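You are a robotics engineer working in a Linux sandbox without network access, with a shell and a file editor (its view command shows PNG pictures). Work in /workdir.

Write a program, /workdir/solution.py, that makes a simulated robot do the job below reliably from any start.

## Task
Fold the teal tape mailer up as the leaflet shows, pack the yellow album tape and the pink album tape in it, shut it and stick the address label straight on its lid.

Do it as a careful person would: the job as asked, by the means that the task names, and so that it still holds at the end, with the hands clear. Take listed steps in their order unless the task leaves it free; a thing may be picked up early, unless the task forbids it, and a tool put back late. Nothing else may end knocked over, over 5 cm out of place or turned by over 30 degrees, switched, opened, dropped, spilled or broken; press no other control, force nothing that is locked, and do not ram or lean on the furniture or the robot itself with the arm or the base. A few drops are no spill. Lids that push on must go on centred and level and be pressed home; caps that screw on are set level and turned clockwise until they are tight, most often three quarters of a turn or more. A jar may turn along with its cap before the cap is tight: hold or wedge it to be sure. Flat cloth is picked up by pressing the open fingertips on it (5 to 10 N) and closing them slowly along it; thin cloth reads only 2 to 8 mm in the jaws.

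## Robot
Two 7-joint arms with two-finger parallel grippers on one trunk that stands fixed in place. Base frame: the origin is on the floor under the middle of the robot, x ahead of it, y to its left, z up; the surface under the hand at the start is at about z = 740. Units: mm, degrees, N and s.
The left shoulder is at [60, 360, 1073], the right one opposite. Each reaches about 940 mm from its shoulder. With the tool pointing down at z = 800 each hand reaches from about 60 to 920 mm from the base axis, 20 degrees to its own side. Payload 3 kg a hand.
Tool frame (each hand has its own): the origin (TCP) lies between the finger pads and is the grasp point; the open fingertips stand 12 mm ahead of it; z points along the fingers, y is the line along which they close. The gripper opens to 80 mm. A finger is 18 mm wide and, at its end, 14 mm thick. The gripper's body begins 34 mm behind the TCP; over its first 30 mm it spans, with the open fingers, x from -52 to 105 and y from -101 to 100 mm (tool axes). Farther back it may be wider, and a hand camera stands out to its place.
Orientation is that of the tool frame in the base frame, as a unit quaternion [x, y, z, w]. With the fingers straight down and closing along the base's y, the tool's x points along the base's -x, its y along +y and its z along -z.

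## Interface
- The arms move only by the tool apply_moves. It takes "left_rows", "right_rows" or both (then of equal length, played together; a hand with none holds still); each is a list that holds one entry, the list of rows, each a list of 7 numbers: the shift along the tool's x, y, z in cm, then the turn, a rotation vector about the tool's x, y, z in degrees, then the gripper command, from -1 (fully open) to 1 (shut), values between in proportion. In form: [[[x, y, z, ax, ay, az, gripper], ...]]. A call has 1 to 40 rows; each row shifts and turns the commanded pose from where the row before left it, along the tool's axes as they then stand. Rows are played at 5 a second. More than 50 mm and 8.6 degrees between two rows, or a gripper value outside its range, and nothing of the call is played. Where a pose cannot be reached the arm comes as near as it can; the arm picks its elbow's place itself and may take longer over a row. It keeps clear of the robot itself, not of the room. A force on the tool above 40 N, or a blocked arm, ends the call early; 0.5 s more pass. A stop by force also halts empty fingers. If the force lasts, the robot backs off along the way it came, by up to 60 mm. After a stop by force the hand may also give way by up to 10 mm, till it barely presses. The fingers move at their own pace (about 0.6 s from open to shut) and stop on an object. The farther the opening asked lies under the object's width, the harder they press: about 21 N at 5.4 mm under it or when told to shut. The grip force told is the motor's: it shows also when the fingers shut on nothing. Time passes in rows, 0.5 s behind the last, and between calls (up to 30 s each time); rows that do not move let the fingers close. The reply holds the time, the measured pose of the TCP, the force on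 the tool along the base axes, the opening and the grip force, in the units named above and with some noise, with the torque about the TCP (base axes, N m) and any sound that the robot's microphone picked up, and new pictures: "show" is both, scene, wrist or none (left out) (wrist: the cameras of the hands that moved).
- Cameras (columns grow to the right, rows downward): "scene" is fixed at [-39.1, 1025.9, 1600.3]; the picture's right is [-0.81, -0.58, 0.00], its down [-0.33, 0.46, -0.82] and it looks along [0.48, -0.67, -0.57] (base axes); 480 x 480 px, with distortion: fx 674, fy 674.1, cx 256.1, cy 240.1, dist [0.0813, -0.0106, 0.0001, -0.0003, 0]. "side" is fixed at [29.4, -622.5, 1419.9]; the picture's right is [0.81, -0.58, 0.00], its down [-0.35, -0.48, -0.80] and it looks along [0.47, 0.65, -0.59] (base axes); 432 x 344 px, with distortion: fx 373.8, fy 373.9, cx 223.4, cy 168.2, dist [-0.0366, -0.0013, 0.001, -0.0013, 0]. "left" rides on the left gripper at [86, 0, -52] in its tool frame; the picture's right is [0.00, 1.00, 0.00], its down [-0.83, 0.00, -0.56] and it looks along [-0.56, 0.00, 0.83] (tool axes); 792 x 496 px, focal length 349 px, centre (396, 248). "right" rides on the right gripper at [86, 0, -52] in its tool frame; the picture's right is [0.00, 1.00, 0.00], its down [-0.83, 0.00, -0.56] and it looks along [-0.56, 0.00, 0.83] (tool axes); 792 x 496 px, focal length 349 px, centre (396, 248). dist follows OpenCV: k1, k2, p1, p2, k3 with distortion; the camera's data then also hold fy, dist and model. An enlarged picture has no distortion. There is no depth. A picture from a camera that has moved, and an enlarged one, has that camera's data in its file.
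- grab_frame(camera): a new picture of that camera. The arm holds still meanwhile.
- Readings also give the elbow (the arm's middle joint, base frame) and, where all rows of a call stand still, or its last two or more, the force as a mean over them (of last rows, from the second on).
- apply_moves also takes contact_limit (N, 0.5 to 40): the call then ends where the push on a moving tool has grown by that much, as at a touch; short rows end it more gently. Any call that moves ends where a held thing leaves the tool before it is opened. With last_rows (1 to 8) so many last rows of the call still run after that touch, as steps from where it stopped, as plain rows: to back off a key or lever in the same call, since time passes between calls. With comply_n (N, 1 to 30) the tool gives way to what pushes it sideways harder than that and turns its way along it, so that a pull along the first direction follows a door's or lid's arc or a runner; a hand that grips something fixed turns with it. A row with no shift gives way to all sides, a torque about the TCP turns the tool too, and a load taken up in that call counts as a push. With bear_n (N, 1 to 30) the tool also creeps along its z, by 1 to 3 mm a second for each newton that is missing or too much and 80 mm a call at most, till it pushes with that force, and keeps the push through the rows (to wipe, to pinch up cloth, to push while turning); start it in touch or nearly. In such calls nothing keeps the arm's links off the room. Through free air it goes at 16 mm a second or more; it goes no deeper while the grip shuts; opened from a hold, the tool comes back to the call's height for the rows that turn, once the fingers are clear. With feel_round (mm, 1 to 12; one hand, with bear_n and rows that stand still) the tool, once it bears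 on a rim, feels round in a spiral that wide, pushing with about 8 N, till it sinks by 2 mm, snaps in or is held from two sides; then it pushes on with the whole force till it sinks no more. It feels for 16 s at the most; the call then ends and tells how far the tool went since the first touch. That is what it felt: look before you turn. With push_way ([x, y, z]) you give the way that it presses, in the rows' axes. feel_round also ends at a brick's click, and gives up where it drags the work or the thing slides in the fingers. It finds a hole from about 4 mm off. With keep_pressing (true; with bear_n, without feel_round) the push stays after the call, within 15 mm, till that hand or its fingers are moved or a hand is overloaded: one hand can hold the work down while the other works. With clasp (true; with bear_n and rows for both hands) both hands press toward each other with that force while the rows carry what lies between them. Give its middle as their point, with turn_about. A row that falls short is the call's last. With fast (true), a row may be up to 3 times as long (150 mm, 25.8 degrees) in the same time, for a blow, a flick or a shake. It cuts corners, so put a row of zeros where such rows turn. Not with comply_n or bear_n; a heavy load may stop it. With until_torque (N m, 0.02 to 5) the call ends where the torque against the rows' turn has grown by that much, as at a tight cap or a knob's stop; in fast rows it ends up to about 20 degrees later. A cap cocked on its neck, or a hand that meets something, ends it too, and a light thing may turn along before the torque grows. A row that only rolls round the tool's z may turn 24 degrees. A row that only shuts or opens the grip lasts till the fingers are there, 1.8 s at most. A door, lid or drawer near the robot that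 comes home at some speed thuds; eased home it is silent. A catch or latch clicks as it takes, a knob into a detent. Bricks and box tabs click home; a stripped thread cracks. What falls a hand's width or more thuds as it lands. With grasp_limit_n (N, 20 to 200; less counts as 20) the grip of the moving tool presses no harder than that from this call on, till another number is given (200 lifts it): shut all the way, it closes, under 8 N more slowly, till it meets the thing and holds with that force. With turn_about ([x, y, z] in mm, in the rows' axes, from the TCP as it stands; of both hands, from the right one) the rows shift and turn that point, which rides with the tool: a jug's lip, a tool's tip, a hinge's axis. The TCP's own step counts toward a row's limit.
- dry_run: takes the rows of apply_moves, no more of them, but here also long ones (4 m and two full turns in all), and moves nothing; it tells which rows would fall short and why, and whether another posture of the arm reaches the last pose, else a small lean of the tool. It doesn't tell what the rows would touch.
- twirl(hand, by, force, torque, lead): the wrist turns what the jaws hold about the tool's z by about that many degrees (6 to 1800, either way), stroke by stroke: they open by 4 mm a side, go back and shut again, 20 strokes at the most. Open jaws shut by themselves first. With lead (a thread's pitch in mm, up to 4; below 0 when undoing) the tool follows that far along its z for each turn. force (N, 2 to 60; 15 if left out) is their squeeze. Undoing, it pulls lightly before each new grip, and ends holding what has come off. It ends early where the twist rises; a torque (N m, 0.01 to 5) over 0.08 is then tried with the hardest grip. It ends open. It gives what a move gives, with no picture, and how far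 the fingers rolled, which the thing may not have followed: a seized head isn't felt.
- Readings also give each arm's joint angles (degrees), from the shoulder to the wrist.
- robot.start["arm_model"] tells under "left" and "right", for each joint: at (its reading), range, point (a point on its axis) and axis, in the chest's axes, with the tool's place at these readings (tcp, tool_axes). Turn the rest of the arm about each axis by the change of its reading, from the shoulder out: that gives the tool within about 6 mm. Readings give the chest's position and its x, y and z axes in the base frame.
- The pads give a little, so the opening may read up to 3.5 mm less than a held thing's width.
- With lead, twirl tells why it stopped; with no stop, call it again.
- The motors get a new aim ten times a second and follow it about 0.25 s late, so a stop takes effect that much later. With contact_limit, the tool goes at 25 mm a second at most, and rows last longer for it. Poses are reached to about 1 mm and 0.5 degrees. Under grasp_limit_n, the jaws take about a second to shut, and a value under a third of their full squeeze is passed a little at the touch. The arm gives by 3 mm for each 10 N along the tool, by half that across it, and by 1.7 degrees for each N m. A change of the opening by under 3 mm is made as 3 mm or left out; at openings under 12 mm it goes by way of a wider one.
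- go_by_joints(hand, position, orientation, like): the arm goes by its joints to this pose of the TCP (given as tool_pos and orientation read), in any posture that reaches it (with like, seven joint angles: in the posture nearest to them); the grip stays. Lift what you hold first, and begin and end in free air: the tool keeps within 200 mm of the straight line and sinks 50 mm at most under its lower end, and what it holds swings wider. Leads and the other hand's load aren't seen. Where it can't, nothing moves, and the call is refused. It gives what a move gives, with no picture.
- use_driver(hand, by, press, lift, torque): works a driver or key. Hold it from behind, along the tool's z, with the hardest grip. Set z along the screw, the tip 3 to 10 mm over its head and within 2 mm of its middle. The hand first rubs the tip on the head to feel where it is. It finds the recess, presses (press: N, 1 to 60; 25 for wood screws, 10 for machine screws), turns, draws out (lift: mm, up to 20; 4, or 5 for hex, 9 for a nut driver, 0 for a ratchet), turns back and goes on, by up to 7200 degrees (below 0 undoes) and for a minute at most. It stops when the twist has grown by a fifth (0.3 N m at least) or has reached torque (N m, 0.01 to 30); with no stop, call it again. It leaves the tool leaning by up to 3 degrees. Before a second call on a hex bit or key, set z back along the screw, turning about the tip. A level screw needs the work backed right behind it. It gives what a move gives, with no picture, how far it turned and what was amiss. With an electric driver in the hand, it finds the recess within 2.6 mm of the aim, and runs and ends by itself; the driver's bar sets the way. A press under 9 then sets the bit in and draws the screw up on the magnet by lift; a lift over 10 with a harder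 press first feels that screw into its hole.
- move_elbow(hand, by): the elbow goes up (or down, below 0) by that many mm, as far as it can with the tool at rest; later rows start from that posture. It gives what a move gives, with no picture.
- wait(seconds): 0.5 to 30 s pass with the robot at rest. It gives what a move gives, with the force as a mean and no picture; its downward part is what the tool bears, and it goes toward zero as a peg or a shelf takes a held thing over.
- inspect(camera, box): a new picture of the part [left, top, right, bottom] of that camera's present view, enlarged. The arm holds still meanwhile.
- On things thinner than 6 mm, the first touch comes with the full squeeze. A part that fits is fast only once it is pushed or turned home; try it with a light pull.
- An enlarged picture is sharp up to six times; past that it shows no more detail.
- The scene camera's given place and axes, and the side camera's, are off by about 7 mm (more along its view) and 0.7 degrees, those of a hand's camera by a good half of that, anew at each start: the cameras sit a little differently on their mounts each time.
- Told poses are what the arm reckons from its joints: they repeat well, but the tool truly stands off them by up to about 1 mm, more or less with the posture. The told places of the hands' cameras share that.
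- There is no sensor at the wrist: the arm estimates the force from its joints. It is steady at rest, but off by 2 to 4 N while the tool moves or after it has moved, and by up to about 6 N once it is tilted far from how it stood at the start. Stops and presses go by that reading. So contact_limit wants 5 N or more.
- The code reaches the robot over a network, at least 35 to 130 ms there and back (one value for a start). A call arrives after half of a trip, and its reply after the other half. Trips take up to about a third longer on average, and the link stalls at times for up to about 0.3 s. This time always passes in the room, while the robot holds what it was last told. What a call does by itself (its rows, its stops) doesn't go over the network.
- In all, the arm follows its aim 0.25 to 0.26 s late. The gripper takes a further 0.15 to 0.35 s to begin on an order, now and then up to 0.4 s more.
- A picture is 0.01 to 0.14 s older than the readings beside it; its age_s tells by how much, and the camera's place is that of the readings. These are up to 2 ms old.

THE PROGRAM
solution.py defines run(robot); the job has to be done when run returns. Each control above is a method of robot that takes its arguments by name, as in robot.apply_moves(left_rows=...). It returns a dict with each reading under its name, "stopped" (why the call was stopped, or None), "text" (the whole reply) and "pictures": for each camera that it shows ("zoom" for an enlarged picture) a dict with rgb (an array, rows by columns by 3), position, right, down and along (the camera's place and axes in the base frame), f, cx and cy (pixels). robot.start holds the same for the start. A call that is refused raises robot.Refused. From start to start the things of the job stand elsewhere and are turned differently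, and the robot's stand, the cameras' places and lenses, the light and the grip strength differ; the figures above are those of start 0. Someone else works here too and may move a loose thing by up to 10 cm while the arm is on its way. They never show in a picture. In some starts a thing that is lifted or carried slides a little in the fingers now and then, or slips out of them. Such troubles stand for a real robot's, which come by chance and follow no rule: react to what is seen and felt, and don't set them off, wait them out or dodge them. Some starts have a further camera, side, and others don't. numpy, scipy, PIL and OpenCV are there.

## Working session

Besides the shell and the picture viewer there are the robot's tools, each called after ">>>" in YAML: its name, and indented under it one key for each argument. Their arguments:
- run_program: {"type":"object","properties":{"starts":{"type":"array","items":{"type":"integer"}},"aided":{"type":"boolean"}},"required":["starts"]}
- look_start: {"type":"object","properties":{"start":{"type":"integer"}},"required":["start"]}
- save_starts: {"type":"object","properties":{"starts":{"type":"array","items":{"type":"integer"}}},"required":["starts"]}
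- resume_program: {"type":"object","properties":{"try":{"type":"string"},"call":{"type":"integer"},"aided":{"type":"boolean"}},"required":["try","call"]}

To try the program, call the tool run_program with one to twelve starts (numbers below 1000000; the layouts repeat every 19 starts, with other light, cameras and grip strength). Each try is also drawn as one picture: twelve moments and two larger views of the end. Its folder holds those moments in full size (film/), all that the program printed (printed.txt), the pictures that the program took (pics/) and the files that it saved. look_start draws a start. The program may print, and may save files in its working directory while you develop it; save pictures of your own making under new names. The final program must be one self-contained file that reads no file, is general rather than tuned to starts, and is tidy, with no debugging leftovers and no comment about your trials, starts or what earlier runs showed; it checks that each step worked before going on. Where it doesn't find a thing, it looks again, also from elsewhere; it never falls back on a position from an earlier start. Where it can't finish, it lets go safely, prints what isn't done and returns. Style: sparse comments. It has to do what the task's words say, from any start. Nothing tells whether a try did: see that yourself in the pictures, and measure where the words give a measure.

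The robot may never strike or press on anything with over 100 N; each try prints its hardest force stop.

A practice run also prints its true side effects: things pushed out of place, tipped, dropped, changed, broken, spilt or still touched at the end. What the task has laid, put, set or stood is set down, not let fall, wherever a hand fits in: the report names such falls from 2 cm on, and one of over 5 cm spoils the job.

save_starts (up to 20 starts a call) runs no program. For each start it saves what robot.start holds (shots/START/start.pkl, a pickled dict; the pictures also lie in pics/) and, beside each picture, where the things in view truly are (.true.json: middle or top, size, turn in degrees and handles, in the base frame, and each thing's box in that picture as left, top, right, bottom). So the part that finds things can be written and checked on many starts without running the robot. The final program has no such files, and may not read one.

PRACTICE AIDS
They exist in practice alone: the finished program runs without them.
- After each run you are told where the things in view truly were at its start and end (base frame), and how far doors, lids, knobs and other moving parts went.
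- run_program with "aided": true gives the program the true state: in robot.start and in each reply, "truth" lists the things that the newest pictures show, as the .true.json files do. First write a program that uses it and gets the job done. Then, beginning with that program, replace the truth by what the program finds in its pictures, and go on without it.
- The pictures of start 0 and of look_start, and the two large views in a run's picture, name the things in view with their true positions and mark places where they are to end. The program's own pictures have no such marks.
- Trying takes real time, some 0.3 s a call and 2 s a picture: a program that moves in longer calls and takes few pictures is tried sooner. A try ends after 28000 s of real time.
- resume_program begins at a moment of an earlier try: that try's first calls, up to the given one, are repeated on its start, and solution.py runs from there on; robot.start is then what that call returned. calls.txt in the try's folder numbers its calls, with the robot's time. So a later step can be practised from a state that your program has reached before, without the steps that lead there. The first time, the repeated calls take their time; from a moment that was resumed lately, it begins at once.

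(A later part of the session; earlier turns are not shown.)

```bash
cd /workdir && cat s3.py s4.py
```

```text
def back_ear(j,h):
    a=j.box.of(h); M=a.tool(0,0,20); M1=a.tool(35,-20,30)
    j.go({h:[tip(a.at(20,130,110),M1,0),tip(a.at(55,145,62),M1),tip(a.at(98,147,52),M1),tip(a.at(102,129,38),M1,speed=100)]}); j.tell('be',h)
    for e,wl,N in ((5,72,a.tool(35,-18,28)),(40,80,a.tool(30,-15,22)),(90,85,a.tool(15,-12,20)),(138,80,a.tool(0,-10,20))):
        j.go({h:[ear(a,-1,e,N,wall=wl,speed=70)]}); j.tell(f'be{e}',h)
    j.arms.wait(3)
    j.go({h:[tip(a.at(10,85,45),M),tip(a.at(0,110,90),M)]}); j.tell('bef',h)
def front_ear(j,h,e1=140):
    a=j.box.of(h); M=a.tool(0,0,20)
    j.go({h:[tip(a.at(-85,130,110),M,0),tip(a.at(-80,119,40),M)]})
    for e in (10,45,90,e1):
        j.go({h:[ear(a,1,e,M,r=35 if e<100 else 30,speed=70)]}); j.tell(f'fe{e}',h)
    j.arms.wait(3)
    j.go({h:[tip(a.at(-15,85,45),M),tip(a.at(0,110,90),M)]}); j.tell('fef',h)
def hold(j,h,t=0,lean=0,w=None,dz=0,**k):
    return wall(j.box.of(h),t,lean,w,up=j.up+dz,v=j.v,out=j.out,**k)
def lift(j,A,t=35):
    B=OTHER[A]; a,b=j.box.of(A),j.box.of(B)
    def peg(th,out,d=18,r=112,**k):
        M=a.tool(10,-25,out); P=tilted(a,t,-52,88+r*cos(th),r*sin(th)); n=tilted(a,t,0,-sin(th),cos(th))-tilted(a,t,0,0,0)
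        n-=M[:,2]*(n@M[:,2]); n/=np.linalg.norm(n)
        return poke(P+d*M[:,2]-2*n,n,M,**k)
    M=a.tool(10,-25,0)
    j.go({A:[tip(a.at(-90,200,90),M,0)],B:[hold(j,B,0,-25,speed=70)]+[hold(j,B,tt,tt-25,speed=70) for tt in (t/2,t)]}); j.tell('tilt',A,B)
    j.go({A:[peg(-5,0,-15),peg(-4,0,speed=80)]})
    j.go({A:[peg(th,o,speed=70) for th,o in ((10,0),(25,5),(45,15),(65,20),(80,20),(92,20),(102,20))]}); j.tell('l',A,B)
    j.arms.wait(2)
    j.go({A:[peg(70,20),peg(45,15),peg(40,15,-20)]})
    j.go({A:[tip(a.at(-60,205,110),a.tool(0,0,10))],B:[hold(j,B,tt,tt-25,dz=-3*(tt==0),speed=70) for tt in (t/2,3,0)]}); j.tell('flat',A,B)
def outer(a,p,M,w,**k): return tip(p-(w/2+7)*across(M,a.dir(1,1,0)),M,w,**k)
def back_ear(j,h):
    a=j.box.of(h); M=a.tool(0,0,20); N=a.tool(50,-15,35)
    j.go({h:[outer(a,a.at(30,140,120),N,80),outer(a,a.at(55,145,62),N,80),outer(a,a.at(100,146,56),N,80),outer(a,a.at(100,130,32),N,80,speed=100)]}); j.tell('be',h)
    j.go({h:[outer(a,a.at(u,v,z),N,w,speed=70) for u,v,z,w in ((72,130,32,80),(52,127,32,80),(36,120,33,70),(26,110,34,60))]}); j.tell('be1',h)
    j.go({h:[outer(a,a.at(26,130,45),N,60),outer(a,a.at(22,145,85),N,60),tip(a.at(35,155,85),a.tool(0,-10,20),0),tip(a.at(44,150,42),a.tool(0,-10,20))]}); j.tell('beo',h)
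    for e,wl,N in ((45,80,a.tool(0,-12,20)),(90,82,a.tool(0,-12,20)),(140,78,a.tool(0,-10,20))):
        j.go({h:[ear(a,-1,e,N,wall=wl,speed=70)]}); j.tell(f'be{e}',h)
    j.arms.wait(3)
    j.go({h:[tip(a.at(10,85,45),M),tip(a.at(0,110,90),M)]}); j.tell('bef',h)
def upright(j,B):
    A=OTHER[B]; b=j.box.of(B); M=b.tool(90,0,20)
    j.go({B:[tip(b.at(60,170,190),M,0),tip(b.at(150,160,150),M),tip(b.at(150,108,122),M),tip(b.at(100,108,122),M,speed=100)],A:[hold(j,A,0,-5,speed=50)]}); j.tell('u100',A,B)
    for u in (70,55):
        j.go({B:[tip(b.at(u,108,122),M,speed=60)]}); j.tell(f'u{u}',A,B)
    for l in (0,3,5):
        j.go({A:[hold(j,A,0,l,speed=10)]}); j.tell(f'lean{l}',A,B)
    j.go({B:[tip(b.at(85,110,122),M,speed=60),tip(b.at(85,170,150),M),tip(b.at(0,200,150),b.tool(0,0,10))]}); j.tell('held',A,B)
def roll(j,A,u=0):
    B=OTHER[A]; a=j.box.of(A)
    def inner(v,z,w,out,**k):
        M=a.tool(0,0,out); return tip(a.at(u,v,z)+(w/2+7)*across(M,a.dir(0,1,0)),M,w,**k)
    j.go({A:[inner(205,100,0,10),inner(195,68,0,10),inner(160,88,0,10,speed=100),inner(125,96,0,10,speed=80),inner(100,96,36,10,speed=60)]}); j.tell('r90',A,B)
    for v,z,w,o in ((77,96,36,10),(63,85,36,10),(52,68,36,8),(47,47,39,4),(52,39,33,2),(57,33,27,0)):
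        j.go({A:[inner(v,z,w,o,speed=40)]}); j.tell(f'v{v}',A,B)
    j.mark('down')
    M=a.tool(0)
    j.go({A:[tip(a.at(u,84.7,28),M,16,speed=20)]}); j.tell('sq16',A,B)
    j.snap(A)
    j.go({A:[to(w=0,rest=4)]}); j.tell('sq',A,B)
    j.snap(A)
    j.mark('rolled')

def upright(j,B):
    A=OTHER[B]; b=j.box.of(B); M=b.tool(0)
    def at(t,r=203,**k): return tip(b.at(65.5+r*cos(t),30,1.4+r*sin(t)),M,0,**k)
    j.go({B:[tip(b.at(0,120,260),M,0),at(65,275),at(50,240),at(50)]+[at(t,speed=150) for t in (60,70,80,90)],A:[hold(j,A,0,-8,speed=50)]}); j.tell('u90',A,B)
    j.go({B:[at(t,speed=100) for t in (96,103)]}); j.tell('u103',A,B)
    for l in (0,4,7):
        j.go({A:[hold(j,A,0,l,speed=10)]}); j.tell(f'lean{l}',A)
    j.go({B:[at(85),at(80,260),tip(b.at(0,150,260),M),tip(b.at(0,200,150),b.tool(0,0,10))]}); j.tell('held',A,B)
    j.arms.wait(4); j.tell('held',A,B)
def anchor(j,h,up=23,v=69,out=22,lean=-3):
    a=j.box.of(h); j.up,j.v,j.out=up,v,out
    j.go({h:[tip(a.at(-56.5,v+30,110),a.tool(90,0,out),24),hold(j,h,dz=45),hold(j,h,lean=lean,speed=80),to(w=0,rest=3)]}); j.tell('pinch',h)
def leave(j,h):
    b=j.box.of(h)
    j.go({h:[grip(18),to(rest=1),to(j.arms.aim[h][0]-65*j.arms.aim[h][1][:,2]),tip(b.at(-70,130,120),b.tool(0,0,20),0)]}); j.tell('left',h)
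def lift(j,A,t=35,sag=25):
    B=OTHER[A]; a,b=j.box.of(A),j.box.of(B)
    def peg(th,out,d=18,r=112,**k):
        M=a.tool(10,-25,out); P=tilted(a,t,-52,88+r*cos(th),r*sin(th)); n=tilted(a,t,0,-sin(th),cos(th))-tilted(a,t,0,0,0)
        n-=M[:,2]*(n@M[:,2]); n/=np.linalg.norm(n)
        return poke(P+d*M[:,2]-2*n,n,M,**k)
    M=a.tool(10,-25,0)
    j.go({A:[tip(a.at(-90,200,90),M,0)],B:[hold(j,B,0,-sag,speed=70)]+[hold(j,B,tt,tt-sag,speed=70) for tt in (t/2,t)]}); j.tell('tilt',A,B)
    j.go({A:[peg(-5,0,-15),peg(-4,0,speed=80)]})
    for th,o in ((10,0),(25,5),(45,15),(65,20),(80,20),(92,20),(100,20)):
        j.go({A:[peg(th,o,speed=70)]}); j.tell(f'l{th}',A)
    j.arms.wait(2)
    j.go({A:[peg(70,20),peg(45,15),peg(40,15,-20)]})
    j.go({A:[tip(a.at(-60,205,110),a.tool(0,0,10))],B:[hold(j,B,tt,tt-sag,dz=-2*(tt==0),speed=70) for tt in (t/2,3,0)]}); j.tell('flat',A,B)
def roll(j,A,u=0):
    B=OTHER[A]; a=j.box.of(A); M=a.tool(0)
    def inner(v,z,w,out,**k):
        M=a.tool(0,0,out); return tip(a.at(u,v,z)+(w/2+7)*across(M,a.dir(0,1,0)),M,w,**k)
    j.go({A:[inner(205,100,0,10),inner(195,68,0,10),inner(160,88,0,10,speed=100),inner(125,108,0,5,speed=80),inner(97,114,30,0,speed=60),inner(71,110,54,0,speed=60)]}); j.tell('r90',A)
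    for v,z,w,o in ((51,92,54,0),(37,68,54,0),(33,47,52,0),(41,33,44,0),(52,26,33,0)):
        j.go({A:[inner(v,z,w,o,speed=50)]}); j.tell(f'v{v}',A)
    j.go({A:[tip(a.at(u,83,26),M,18,speed=20)]}); j.tell('sq18',A)
    j.go({A:[tip(a.at(u,85,29),M,0,speed=8,rest=2)]}); j.tell('sq',A)
    if j.arms.width(A)>12: return
    j.go({B:[hold(j,B,0,-1,dz=-1,speed=10)]})
    j.go({A:[grip(14),tip(a.at(u,85,21),M,speed=30),to(w=0,rest=3),tip(a.at(u,85,15),M,speed=10,rest=3)]}); j.tell('press',A)
    j.go({A:[grip(20),tip(a.at(u,85,10),M,speed=10,rest=4)]}); j.tell('home',A)
    j.go({A:[tip(a.at(u,85,90),M,speed=80)]}); j.tell('up',A)
```

```bash
cd /workdir && cat s5.py s6.py s7.py s8.py e1.py
```

```text
def pack(j,name,floor,ub,g,v=0):
    h='right'; T=j.true(name) or j.things[name]; f=Frame((*T['centre'][:2],740),0,-1); b=j.box.of(h)
    M=f.tool((T['yaw']+180)%180)
    j.go({h:[tip(f.at(0,0,170),M,45),tip(f.at(0,0,95),M),tip(f.at(0,0,78-14),M,speed=80),to(w=0,rest=4)]}); j.tell('grip',h)
    N=b.tool(90,-g)
    def at(d,w=None,low=0,**k): return tip(b.at(ub+(8.5+low)*cos(g)-(56+d)*sin(g),v,floor+(8.5+low)*sin(g)+(56+d)*cos(g)),N,w,**k)
    j.go({h:[tip(f.at(0,0,110),M,speed=80),tip(f.at(0,0,210),M),at(150),at(15,speed=150),at(1,speed=30,rest=1)]}); j.tell('in',h)
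    j.snap(h)
    j.go({h:[grip(26),at(1,low=3,speed=20,rest=2)]}); j.tell('open',h)
    j.go({h:[at(25,low=3,speed=25),at(130)]}); j.tell('out',h)
    j.snap(h); t=j.true(name); print(name,t and (j.box.local(t['centre']).round(),t['yaw'],t['tilt']))
def crease_tuck(j,h,gap=0,hold=3):
    a=j.box.of(h); M=a.tool(90)
    def palm(u,z,**k): return tip(a.at(u,45,z-46),M,80,**k)
    def front(u,z,w=80,**k): return tip(a.at(u+w/2,45,z),M,w,**k)
    def held(g,w=None,r=18,**k): return tip(a.at(56.5-r*sin(g),45,172+r*cos(g)),a.tool(90,-g),w,**k)
    j.go({h:[palm(-20,300),palm(54,300),held(0,speed=120),to(w=0,rest=4)]}); j.tell('pinch',h)
    for g in (20,40,58):
        j.go({h:[held(g,speed=60)]}); j.tell(f'g{g}',h)
    j.arms.wait(1)
    j.go({h:[held(35),held(25,40),to(w=80,rest=1),palm(52,232,speed=100)]}); j.tell('rel',h)
    for u,z in ((50,222),(38,213),(27,199),(20,176)):
        j.go({h:[palm(u,z,speed=25)]}); j.tell(f'p{z}',h)
    j.arms.wait(2)
    j.go({h:[palm(18,272,speed=120),front(26,226)]}); j.tell('up',h)
    for u,z in ((24,205),(16,185),(15,165),(22,145),(28,133)):
        j.go({h:[front(u,z,speed=50)]}); j.tell(f'f{z}',h)
    j.go({h:[front(30,133,50),front(40,133,30),front(47,133,14),to(w=gap,rest=3)]}); j.tell('sq',h)
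    j.arms.wait(hold)
    j.go({h:[front(40,133,30),front(20,140,60),front(-10,165,80,speed=100),front(-20,240)]}); j.tell('off',h)
def steady(j,h):
    a=j.box.of(h); M=a.tool(0,-22)
    j.go({h:[tip(a.at(-70,130,160),M,30),tip(a.at(-52,84.7,85),M),tip(a.at(-34,84.7,40),M,speed=80),to(w=0,rest=3)]}); j.tell('steady',h)
def unsteady(j,h):
    a=j.box.of(h); M=a.tool(0,-22)
    j.go({h:[grip(26),to(rest=1),tip(a.at(-54,84.7,90),M),tip(a.at(-70,150,160),M)]})
def wing(j,h,gap=0,hold=3):
    a=j.box.of(h); M=a.tool(90,0,60); w=50
    def at(e,r,**k):
        n=a.dir(-cos(e),-sin(e),0)
        p,*_=poke(a.at(56.5-r*sin(e),76+r*cos(e),130)-1.4*n,n,M)
        return to(p+a.dir(w/2+7-7*cos(e),0,0)+a.dir(-7*0,0,0),M,w,**k)
    def front(u,v,**k): return tip(a.at(u+w/2,v,130),M,w,**k)
    j.go({h:[tip(a.at(0,200,220),a.tool(70,0,20),w),front(70,175),front(84,150),front(82,116,speed=100)]}); j.tell('behind',h)
    for u,v in ((70,116),(52,114),(36,102),(26,82),(26,66),(30,52)):
        j.go({h:[front(u,v,speed=60)]}); j.tell(f'w{u},{v}',h)
    j.go({h:[grip(30),grip(14),to(w=gap,rest=3)]}); j.tell('sq',h)
    j.arms.wait(hold)
    j.go({h:[grip(w),to(rest=1),front(30,100,speed=80),front(20,170),tip(a.at(0,200,220),a.tool(70,0,20))]}); j.tell('off',h)
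def wing(j,h,gap=0,hold=3):
    a=j.box.of(h); M=a.tool(90,0,60); w=50
    def front(u,v,**k): return tip(a.at(u+w/2,v,126),M,w,**k)
    j.go({h:[tip(a.at(0,200,220),a.tool(70,0,20),w),front(70,175),front(84,150),front(82,116,speed=100)]}); j.tell('behind',h)
    j.go({h:[front(u,v,speed=60) for u,v in ((70,116),(52,116),(36,106),(26,86),(26,70),(30,58))]}); j.tell('w',h)
    j.go({h:[grip(30),grip(14),to(w=gap,rest=3)]}); j.tell('sq',h)
    j.arms.wait(hold)
    j.go({h:[grip(w),to(rest=1),front(30,100,speed=80),front(20,170),tip(a.at(0,200,220),a.tool(70,0,20))]}); j.tell('off',h)
def crease_tuck(j,h,v=30):
    a=j.box.of(h); M=a.tool(90)
    def palm(u,z,**k): return tip(a.at(u,v,z-46),M,80,**k)
    def held(g,w=None,r=18,**k): return tip(a.at(56.5-r*sin(g),v,172+r*cos(g)),a.tool(90,-g),w,**k)
    j.go({h:[palm(-20,300),palm(54,300),held(0,speed=120),to(w=0,rest=4)]}); j.tell('pinch',h)
    j.go({h:[held(g,speed=60) for g in (20,40,58)]}); j.tell('g',h)
    j.arms.wait(1)
    j.go({h:[held(35),held(25,40),to(w=80,rest=1),palm(52,232,speed=100)]}); j.tell('rel',h)
    j.go({h:[palm(u,z,speed=25) for u,z in ((50,222),(38,213),(27,199),(20,176))]}); j.tell('p',h)
    j.arms.wait(2)
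    j.go({h:[palm(18,280,speed=120)]}); j.tell('up',h)
def cage(a,lid,tuck,w,v=30,r=31,lean=30,**k):
    M=a.tool(90,lean-lid); t=lid+tuck
    p=a.at(56.5-110*sin(lid)-r*sin(t)+1.4*cos(t),v,62+110*cos(lid)+r*cos(t)+1.4*sin(t))
    return tip(p+w/2*across(M,a.dir(1,0,0)),M,w,**k)
def tuck_in(j,h):
    a=j.box.of(h)
    p,M,*_=cage(a,0,35,52)
    j.go({h:[to(p+35*Z,M,52),cage(a,0,35,52,speed=80)]}); j.tell('c35',h)
    for t,w in ((50,52),(70,52),(90,50),(104,44),(113,36)):
        j.go({h:[cage(a,0,t,w,speed=40)]}); j.tell(f'c{t}',h)
def shut(j,h):
    a=j.box.of(h); M=a.tool(90)
    for l in (15,30,45,56,61,66):
        j.go({h:[cage(a,l-5,113,36,speed=60),cage(a,l,113,36,speed=60)]}); j.tell(f'l{l}',h)
    j.mark('in')
    p,N=j.arms.aim[h]
    j.go({h:[to(p-12*N[:,2],N,50,speed=40),to(p-60*N[:,2])]}); j.tell('out',h)
    def knee(t,d,du=3,**k): return tip(a.at(56.5-110*sin(t)+du,15,62+110*cos(t)+1.4-d),M,0,**k)
    j.go({h:[knee(66,-40),knee(66,-8)]})
    for t,d,du in ((66,0,3),(75,0,4),(82,0,6),(88,0,7),(90,1,7),(90,5,7)):
        j.go({h:[knee(t,d,du,speed=25)]}); j.tell(f'k{t},{d}',h)
    j.arms.wait(8)
    j.go({h:[knee(90,-60,7,speed=40)]}); j.tell('up',h)
    j.arms.wait(5); j.tell('later')
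    j.arms.wait(15); j.tell('later')
def lean_on(j,h):
    a=j.box.of(h); M=a.tool(90,0,43)
    j.go({h:[tip(a.at(-20,170,170),a.tool(70,0,30),80),tip(a.at(0,110,110),M)]+press(a,0,90,M,80,64.3,6)}); j.tell('lean',h)
def nudge(a,lid,tuck,v=30,r=31,**k):
    M=a.tool(90,22-0.55*lid); t=lid+tuck
    p=a.at(56.5-110*sin(lid)-r*sin(t)+1.4*cos(t),v,62+110*cos(lid)+r*cos(t)+1.4*sin(t))
    return tip(p+40*across(M,a.dir(1,0,0)),M,80,**k)
def shut(j,h):
    a=j.box.of(h); M=a.tool(90)
    p,N,*_=nudge(a,0,35)
    j.go({h:[to(p+35*Z,N,80),nudge(a,0,35,speed=80)]}); j.tell('c35',h)
    for l,t in ((0,50),(0,70),(0,90),(5,100),(15,105),(30,108),(45,111),(54,112),(61,112),(68,111)):
        j.go({h:[nudge(a,l,t,speed=40)]}); j.tell(f'c{l},{t}',h)
    j.mark('in')
    p,N=j.arms.aim[h]
    j.go({h:[to(p+a.dir(-12,0,3),speed=40),to(p+a.dir(-15,0,60))]}); j.tell('out',h)
    def knee(t,d,du=3,**k): return tip(a.at(56.5-110*sin(t)+du,15,62+110*cos(t)+1.4-d),M,0,**k)
    j.go({h:[knee(66,-40),knee(66,-8)]})
    for t,d,du in ((66,0,3),(75,0,3),(82,0,3),(88,0,3),(90,1,3),(90,5,3)):
        j.go({h:[knee(t,d,du,speed=25)]}); j.tell(f'k{t},{d}',h)
    j.arms.wait(8)
    j.go({h:[knee(90,-60,3,speed=40)]}); j.tell('up',h)
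    j.arms.wait(5); j.tell('later')
    j.arms.wait(15); j.tell('later')
def lean_on(j,h):
    a=j.box.of(h); M=a.tool(90,0,43)
    j.go({h:[tip(a.at(-20,170,170),a.tool(70,0,30),80),tip(a.at(0,110,110),M)]+press(a,0,90,M,80,64.3,10)}); j.tell('lean',h)
def cage(a,lid,tuck,w,v=28,r=31,lean=30,**k):
    M=a.tool(102.7-np.degrees(np.arccos(w/82)),lean-lid); t=lid+tuck
    p=a.at(56.5-110*sin(lid)-r*sin(t)+1.4*cos(t),v,62+110*cos(lid)+r*cos(t)+1.4*sin(t))
    return tip(p+w/2*a.dir(cos(lean-lid),0,-sin(lean-lid)),M,80,**k)
def shut(j,h):
    a=j.box.of(h); M=a.tool(90)
    p,N,*_=cage(a,0,35,52)
    j.go({h:[to(p+35*Z,N,80),cage(a,0,35,52,speed=80)]}); j.tell('c35',h)
    for t,w in ((50,52),(70,52),(90,50),(104,44),(112,36)):
        j.go({h:[cage(a,0,t,w,speed=40)]}); j.tell(f'c{t}',h)
    for l in (15,30,45,56,62,68):
        j.go({h:[cage(a,l-5,112,36,speed=60),cage(a,l,112,36,speed=60)]}); j.tell(f'l{l}',h)
    j.mark('in')
    p,N=j.arms.aim[h]
    j.go({h:[to(p-25*N[:,2],speed=40),to(p-60*N[:,2])]}); j.tell('out',h)
    def knee(t,d,du=3,**k): return tip(a.at(56.5-110*sin(t)+du,15,62+110*cos(t)+1.4-d),M,0,**k)
    j.go({h:[knee(66,-60),to(rest=3),knee(66,-14)]})
    for t,d,du in ((66,0,3),(75,0,3),(82,0,3),(88,0,3),(90,1,3),(90,5,3)):
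        j.go({h:[knee(t,d,du,speed=25)]}); j.tell(f'k{t},{d}',h)
    j.arms.wait(8)
    j.go({h:[knee(90,-60,3,speed=40)]}); j.tell('up',h)
    j.arms.wait(5); j.tell('later')
    j.arms.wait(15); j.tell('later')
def shut(j,h):
    a=j.box.of(h)
    p,N,*_=cage(a,0,35,52)
    j.go({h:[to(p+35*Z,N,80),cage(a,0,35,52,speed=80)]}); j.tell('c35',h)
    j.go({h:[cage(a,l,t,w,speed=60) for l,t,w in ((0,50,52),(0,70,52),(0,85,46),(8,90,38),(16,92,35),(24,94,35),(32,96,35),(40,99,35),(48,105,35))]}); j.tell('c48',h)
    j.go({h:[cage(a,l,t,w,speed=60) for l,t,w in ((55,109,36),(62,109,36),(68,109,36))]}); j.tell('c68',h)
    def back(lid,lean,w,d=0,r=82,**k):
        M=a.tool(102.7-np.degrees(np.arccos(w/82)),lean)
        return tip(a.at(56.5-r*sin(lid)+1.4*cos(lid),28,62+r*cos(lid)+1.4*sin(lid)-d)-w/2*a.dir(cos(lean),0,-sin(lean)),M,80,**k)
    for l,lean,w,d in ((70,-22,42,0),(74,-10,48,0),(82,0,52,0),(90,4,52,0),(90,4,52,4),(90,4,52,8)):
        j.go({h:[back(l,lean,w,d,speed=40)]}); j.tell(f'b{l},{d}',h)
    j.mark('home')
    j.arms.wait(5); j.tell('held')
    j.go({h:[back(90,4,52,-60,speed=40)]}); j.tell('up',h)
    j.arms.wait(5); j.tell('later')
    j.arms.wait(15); j.tell('later')
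def lab(j,tag,f):
    t=j.true('address label'); j.tell(tag,'left')
    if t: print('   ',f.local(t['centre']).round(),t['yaw']+90-f.yaw,t['tilt'],t['size'],np.array(t['foot_top_z'])-740)
def take_label(j,f):
    h='left'; M=f.tool(90,-45)
    def at(d,w=None,**k): return tip(f.at(-31,0,75)-d*M[:,2],M,w,**k)
    j.go({h:[tip(f.at(-70,0,170),f.tool(70,-20),30),at(50),at(0,speed=60,rest=1)]}); lab(j,'at',f); j.snap(h)
    j.go({h:[to(w=0,rest=4)]}); lab(j,'pinch',f); j.snap(h); j.mark('lp')
    for u,z in ((-29,87),(-22,105),(-14,125),(-10,150),(-10,185)):
        j.go({h:[tip(f.at(u,0,z),M,speed=40,rest=1)]}); lab(j,f'z{z}',f); j.snap(h)
    j.mark('label')
def stick(j):
    h,g='left','right'; f=Frame(j.box.at(-1,-18.5,61.5),j.box.yaw); M=f.tool(90,-45); b=f.of(g); N=b.tool(0,30)
    F=Frame(f.origin*[1,1,0]+[0,0,740],f.yaw)
    j.go({h:[tip(f.at(-5,0,110),M),tip(f.at(-5,0,66),M,speed=80,rest=1)],g:[tip(b.at(110,60,120),N,0)]}); lab(j,'over',F); j.snap(g)
    for u,z in ((-6,55),(-17,32),(-25.6,12)):
        j.go({h:[tip(f.at(u,0,z),M,speed=30,rest=1)]}); lab(j,f'z{z}',F)
    j.go({g:[tip(b.at(60,0,50),N)]+press(b,17,0,N,0,4.5,4)}); j.tell('hold',g); j.mark('laid'); j.snap(h)
    j.go({h:[tip(f.at(-25.6+7,0,12+7),M,20,speed=14,rest=1)]}); lab(j,'open',F); j.snap(h)
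    j.go({h:[tip(f.at(-25.6+7-15,0,12+7),M,speed=20,rest=1)]}); lab(j,'back',F); j.snap(h)
    j.go({h:[tip(f.at(-60,0,30),M,speed=40),tip(f.at(-100,100,120),f.tool(70,-20))]}); lab(j,'away',F)
    N=b.tool(0)
    j.go({g:[tip(b.at(17,0,25),N)]})
    for u in (30,0,-30):
        j.go({g:press(b,u,0,N,0,0,4)+[to(rest=2)]}); j.tell('press',g); lab(j,'p',F)
        j.go({g:[tip(b.at(u,0,12),N,speed=60)]})
    j.go({g:[tip(b.at(0,0,100),N)]}); j.snap(g); lab(j,'end',F)
def stick(j):
    h,g='left','right'; f=Frame(j.box.at(-1,-18.5,61.5),j.box.yaw); M=f.tool(90,-45); b=f.of(g); N=b.tool(170,38)
    F=Frame(f.origin*[1,1,0]+[0,0,740],f.yaw)
    j.go({h:[tip(f.at(-5,0,110),M),tip(f.at(-5,0,66),M,speed=80,rest=1)],g:[tip(b.at(90,120,150),b.tool(130,20),0),tip(b.at(110,40,100),N)]}); lab(j,'over',F)
    for u,z in ((-6,59),(-11,51),(-17.5,32),(-26.3,11.5)):
        j.go({h:[tip(f.at(u,0,z),M,speed=30,rest=1)]}); lab(j,f'z{z}',F)
    j.go({g:[tip(b.at(55,0,45),N)]+press(b,17,0,N,0,5.5,5)}); j.tell('hold',g); j.mark('laid'); j.snap(h)
    j.go({h:[tip(f.at(-26.3+7,0,12+7),M,20,speed=14,rest=1)]}); lab(j,'open',F); j.snap(h)
    j.go({h:[tip(f.at(-26.3+7-15,0,12+7),M,speed=20,rest=1)]}); lab(j,'back',F); j.snap(h)
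    j.go({h:[tip(f.at(-60,0,30),M,speed=40),tip(f.at(-100,160,140),f.tool(70,-20))]}); lab(j,'away',F)
    N=b.tool(170)
    j.go({g:[tip(b.at(17,0,25),N)]})
    for u in (30,0,-30):
        j.go({g:press(b,u,0,N,0,0,4)+[to(rest=2)]}); j.tell('press',g); lab(j,'p',F)
        j.go({g:[tip(b.at(u,0,12),N,speed=60)]})
    j.go({g:[tip(b.at(0,0,100),N)]}); j.snap(g); lab(j,'end',F)
def experiment(j):
    stick(j)
```

```bash
cd /workdir && cat mock.py geo.py kin.py; ls runs | tr '\n' ' '
```

```text
import pickle,sys,numpy as np
from geo import *
from lay import things,R2
XE={0:365}
def obstacles(s):
    T=things(s);O={}
    def put(n,P,t):
        P=np.array(P,float);O[n]=np.c_[P[:,:2]@R2(t['yaw']).T+t['centre'][:2],P[:,2]]
    for n,t in T.items():
        if 'leaflet' in n:
            sg=np.sign(np.sin(np.radians(-t['yaw'])))
            put(n[:6],[(a,sg*b,z) for a in(-210,210) for b,z in((-96,740),(96,740),(70,1005),(96,1005))],t)
        elif n in('label feeder','tape holder') or 'album' in n or 'tube' in n:
            a,c=t['size'][:2]
            if t['tilt']==90: c=t['size'][2]
            put(n[:8],boxp((-a/2,a/2),(-c/2,c/2),t['foot_top_z']),t)
    if 'label fe' not in O:
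        t=T['address label']; put('label fe',boxp((-60,60),(-20,98),(740,815)),t)
    O['stand']=boxp((-100,165),(-450,450),(600,762))
    return O,T
class Mock:
    Refused=Exception
    def __init__(s,layout,every=2):
        s.start=pickle.load(open(f'/workdir/shots/{layout}/start.pkl','rb'));s.O,s.T=obstacles(layout);s.start['truth']=list(s.T.values())
        s.K={h:Kin(h,s.start) for h in('left','right')};s.q={h:k.at.copy() for h,k in s.K.items()};s.w={h:80 for h in s.K}
        s.cmd={h:(np.array(s.start[h+'_tool_pos']),R.from_quat(s.start[h+'_orientation']).as_matrix()) for h in s.K}
        s.t=0;s.log=[];s.every=every;s.tag='';s.extra={}
    def reply(s):
        r=dict(stopped=None,text='',clock=s.t,truth=s.start['truth'],pictures={})
        for h in s.K:
            p,M=s.cmd[h];r.update({h+'_tool_pos':p,h+'_orientation':R.from_matrix(M).as_quat(),h+'_width':max(s.w[h],2.8),h+'_force':[0,0,0],h+'_joint angles':s.q[h]})
        return r
    def apply_moves(s,**k):
        rows={h:k[h+'_rows'][0] for h in s.K if h+'_rows' in k};n=len(next(iter(rows.values())));worst={}
        def note(key,v,what):
            if v<worst.get(key,(1e9,))[0]: worst[key]=(v,what)
        A={h:arm(s.K[h],s.q[h],s.w[h]) for h in s.K}
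        for i in range(n):
            for h,rr in rows.items():
                p,M=s.cmd[h];r=np.array(rr[i]);s.cmd[h]=(p+M@r[:3]*10,M@R.from_rotvec(r[3:6],degrees=True).as_matrix());s.w[h]=40*(1-r[6])
                s.q[h],e=s.K[h].ik(*s.cmd[h],s.q[h],25)
                if e>2e-3: note('reach '+h,-e*300,'')
                m=np.minimum(s.q[h]-s.K[h].rng[:,0],s.K[h].rng[:,1]-s.q[h]);note('joint '+h,m.min()*3,f'j{m.argmin()+1}')
            if i%s.every==0 or i==n-1:
                for h in rows:
                    A[h]=arm(s.K[h],s.q[h],s.w[h]);c=closest(A[h],{**s.O,**s.extra},30)
                    if len(c)>1: note('obst '+h,c[0],c[1]+'-'+c[2])
                    z=min((v[:,2].min()-740,n_) for n_,v in A[h].items() if n_[0]!='f');note('table '+h,z[0],z[1])
                c=closest(A['left'],A['right'],40)
                if len(c)>1: note('arms',c[0],c[1]+'-'+c[2])
        s.t+=n/5+.6;s.log.append((s.tag,worst));return s.reply()
    def move_elbow(s,hand,by): s.q[hand]=lower(s.K[hand],s.q[hand],by);s.t+=2;return s.reply()
    def wait(s,seconds): s.t+=seconds;return s.reply()
    def __getattr__(s,k): return lambda **kw:s.reply()
def go(layout,src,lim=15,show=True):
    g={};exec(src,g);m=Mock(layout)
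    def tell(self,tag,*h):
        m.log[:]=[(t or tag,w) for t,w in m.log]
    g['Job'].tell=tell;g['Job'].mark=lambda *a:None;g['Job'].zoom=lambda *a,**k:None;g['print']=lambda *a,**k:None;g['MOCK']=m
    g['run'](m);out={}
    for t,w in m.log:
        for k,(v,what) in w.items():
            if v<lim and v<out.get((t,k),(1e9,))[0]: out[t,k]=(v,what)
    return f'{layout} t{m.t:.0f}: '+'; '.join(f'{t} {k} {what} {v:.0f}' for (t,k),(v,what) in out.items())
if __name__=='__main__':
    from multiprocessing import Pool
    src=open('main.py').read()+open('dev.py').read()+"CK=''\n"+open(sys.argv[1]).read()
    L=[int(a) for a in sys.argv[2:]] or range(19)
    with Pool(2) as p:
        for r in p.starmap(go,[(l,src) for l in L]): print(r)
import numpy as np,itertools
from scipy.optimize import nnls
from kin import *
def boxp(x,y,z): return np.array(list(itertools.product(x,y,z)),float)
def cyl(a,b,r,n=12):
    a,b=np.array(a,float),np.array(b,float);d=(b-a)/np.linalg.norm(b-a);e=np.cross(d,[.3,.5,.8]);e/=np.linalg.norm(e);f=np.cross(d,e)
    t=np.arange(n)*2*np.pi/n;c=r*(np.cos(t)[:,None]*e+np.sin(t)[:,None]*f);return np.r_[a+c,b+c]
def dist(A,B):
    D=(A[:,None]-B[None]).reshape(-1,3);big=1e4
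    w,_=nnls(np.r_[D.T,np.full((1,len(D)),big)],np.array([0,0,0,big]));return np.linalg.norm(D.T@w/w.sum())
def hand(w):
    o={}
    for s,n in((1,'f+'),(-1,'f-')):
        o[n]=boxp((-9,9),(s*w/2,s*(w/2+14)),(12,-5.3))
        o[n+'u']=np.r_[boxp((-9,9),(s*w/2,s*(w/2+14)),(-5.3,)),boxp((-10,10),(s*w/2,s*(w/2+26.5)),(-23,-35))]
    o['body']=np.r_[boxp((-19,19),(-101,100),(-35,)),boxp((-22,22),(-103,100),(-60,-95)),boxp((-31,31),(-30,30),(-60,-100))]
    o['cam']=boxp((70,105),(-18,18),(-36,-70))
    o['brk']=boxp((20,90),(-10,10),(-62,-75))
    o['l7']=cyl((0,0,-100),(0,0,-160),44)
    return o
def place(o,p,M): return {k:p+v@M.T for k,v in o.items()}
def arm(K,q,w,sgn=None):
    sgn=sgn or (-1 if K.P[0,1]>0 else 1)
    x,M,P,A=K.fk(q);o=place(hand(w),x,M)
    y=A[5]*sgn;z=P[5]-P[3];a=A[4]*np.sign(A[4]@z)
    t=-M[:,2];c7=x+t*210
    o['l6a']=cyl(c7-t*50,c7+t*82,46);o['l6b']=cyl(P[5]-y*44,P[5]+y*56,48)
    o['l6']=np.r_[o.pop('l6a'),o.pop('l6b')]
    o['l5p']=np.r_[cyl(P[5]+y*55,P[5]+y*125,50),cyl(P[5]-a*140+y*50,P[5]-a*140+y*100,25)]
    o['l5']=cyl(P[5]-a*170,P[5]-a*330,56)
    return o
def closest(a,b,lim=120):
    best=(1e9,)
    for i,A in a.items():
        for k,B in b.items():
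            gap=np.linalg.norm(np.maximum(0,np.maximum(A.min(0)-B.max(0),B.min(0)-A.max(0))))
            if gap<min(best[0],lim): best=min(best,(round(dist(A,B),1),i,k))
    return best
import numpy as np,pickle
from scipy.spatial.transform import Rotation as R
S=pickle.load(open('/workdir/shots/0/start.pkl','rb'))
def rodr(a,t):
    K=np.array([[0,-a[2],a[1]],[a[2],0,-a[0]],[-a[1],a[0],0]]);return np.eye(3)+np.sin(t)*K+(1-np.cos(t))*K@K
class Kin:
    def __init__(s,h,start=S):
        m=start['arm_model'][h];s.at=np.array(m['at']);s.rng=np.array(m['range']);c=np.array([0,0,1073.])
        s.P=np.array(m['point'])+c;s.A=np.array(m['axis']);s.A/=np.linalg.norm(s.A,axis=1)[:,None]
        s.tcp=np.array(m['tcp'])+c;s.T=R.from_matrix(np.array(m['tool_axes']).T).as_matrix()
    def fk(s,q):
        M=np.eye(3);t=np.zeros(3);P=[];A=[]
        for i in range(7):
            P.append(M@s.P[i]+t);A.append(M@s.A[i])
            Q=rodr(s.A[i],np.radians(q[i]-s.at[i]));t=t+M@(s.P[i]-Q@s.P[i]);M=M@Q
        return M@s.tcp+t,M@s.T,np.array(P),np.array(A)
    def ik(s,p,M,q,it=60,q0=None):
        q=np.array(q,float)
        for _ in range(it):
            x,N,P,A=s.fk(q);e=np.r_[(p-x)/300,R.from_matrix(M@N.T).as_rotvec()]
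            if np.linalg.norm(e)<1e-4:break
            J=np.r_[np.cross(A,x-P).T/300,A.T]
            m=np.minimum(q-s.rng[:,0],s.rng[:,1]-q);w=np.clip(m/25,0.02,1)
            Jw=J*w;d=w*(Jw.T@np.linalg.solve(Jw@Jw.T+1e-4*np.eye(6),e))
            d*=min(1,0.3/np.abs(d).max());q=np.clip(q+np.degrees(d),s.rng[:,0],s.rng[:,1])
        return q,np.linalg.norm(e)
    def track(s,p,M,q,n=12):
        x,N,_,_=s.fk(q);rv=R.from_matrix(M@N.T).as_rotvec()
        for k in range(1,n+1): q,e=s.ik(x+(p-x)*k/n,R.from_rotvec(rv*k/n).as_matrix()@N,q,25)
        return q,e
def lower(K,q,by):
    p,M,P,A=K.fk(q);z0=P[3][2];q=np.array(q,float)
    for _ in range(400):
        x,N,P,A=K.fk(q)
        if (P[3][2]-z0)*np.sign(by)>=abs(by): break
        J=np.r_[np.cross(A,x-P).T/300,A.T];n=np.linalg.svd(J)[2][-1]
        g=np.cross(A[:3],P[3]-P[:3])@n[:3] if False else sum(n[i]*np.cross(A[i],P[3]-P[i]) for i in range(3))
        s=np.sign(g[2]*by) if abs(g[2])>40 or by>0 else np.sign(g[1]*K.P[0,1])
        r,e=K.ik(p,M,q+s*n*1.5,20)
        if e>1e-3: break
        q=r
    return q
002_start0 003_start0 004_start0 005_start0 006_start0 007_start0 008_start0 009_start0 010_start0 011_start0 012_start0 013_start0 014_start0 015_start0 016_start0 017_start0 018_start0 019_start0 020_start0 021_start0 022_start0 023_start0 024_start0 025_start0 026_start0 027_start0 028_start0 029_start0 030_start0 031_start0 032_start0 033_start0 034_start0 035_start0 036_start0 037_start0 038_start0 039_start0 040_start0 041_start0 042_start0 043_start0 044_start0 045_start0 046_start0 047_start0 048_start0 049_start0 050_start0 051_start0 052_start0 053_start0 054_start0 055_start0 056_start0 057_start0 058_start0 059_start0 060_start0 061_start0 062_start0 063_start0 064_start0 065_start0 066_start0 067_start0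 068_start0 069_start0 
```

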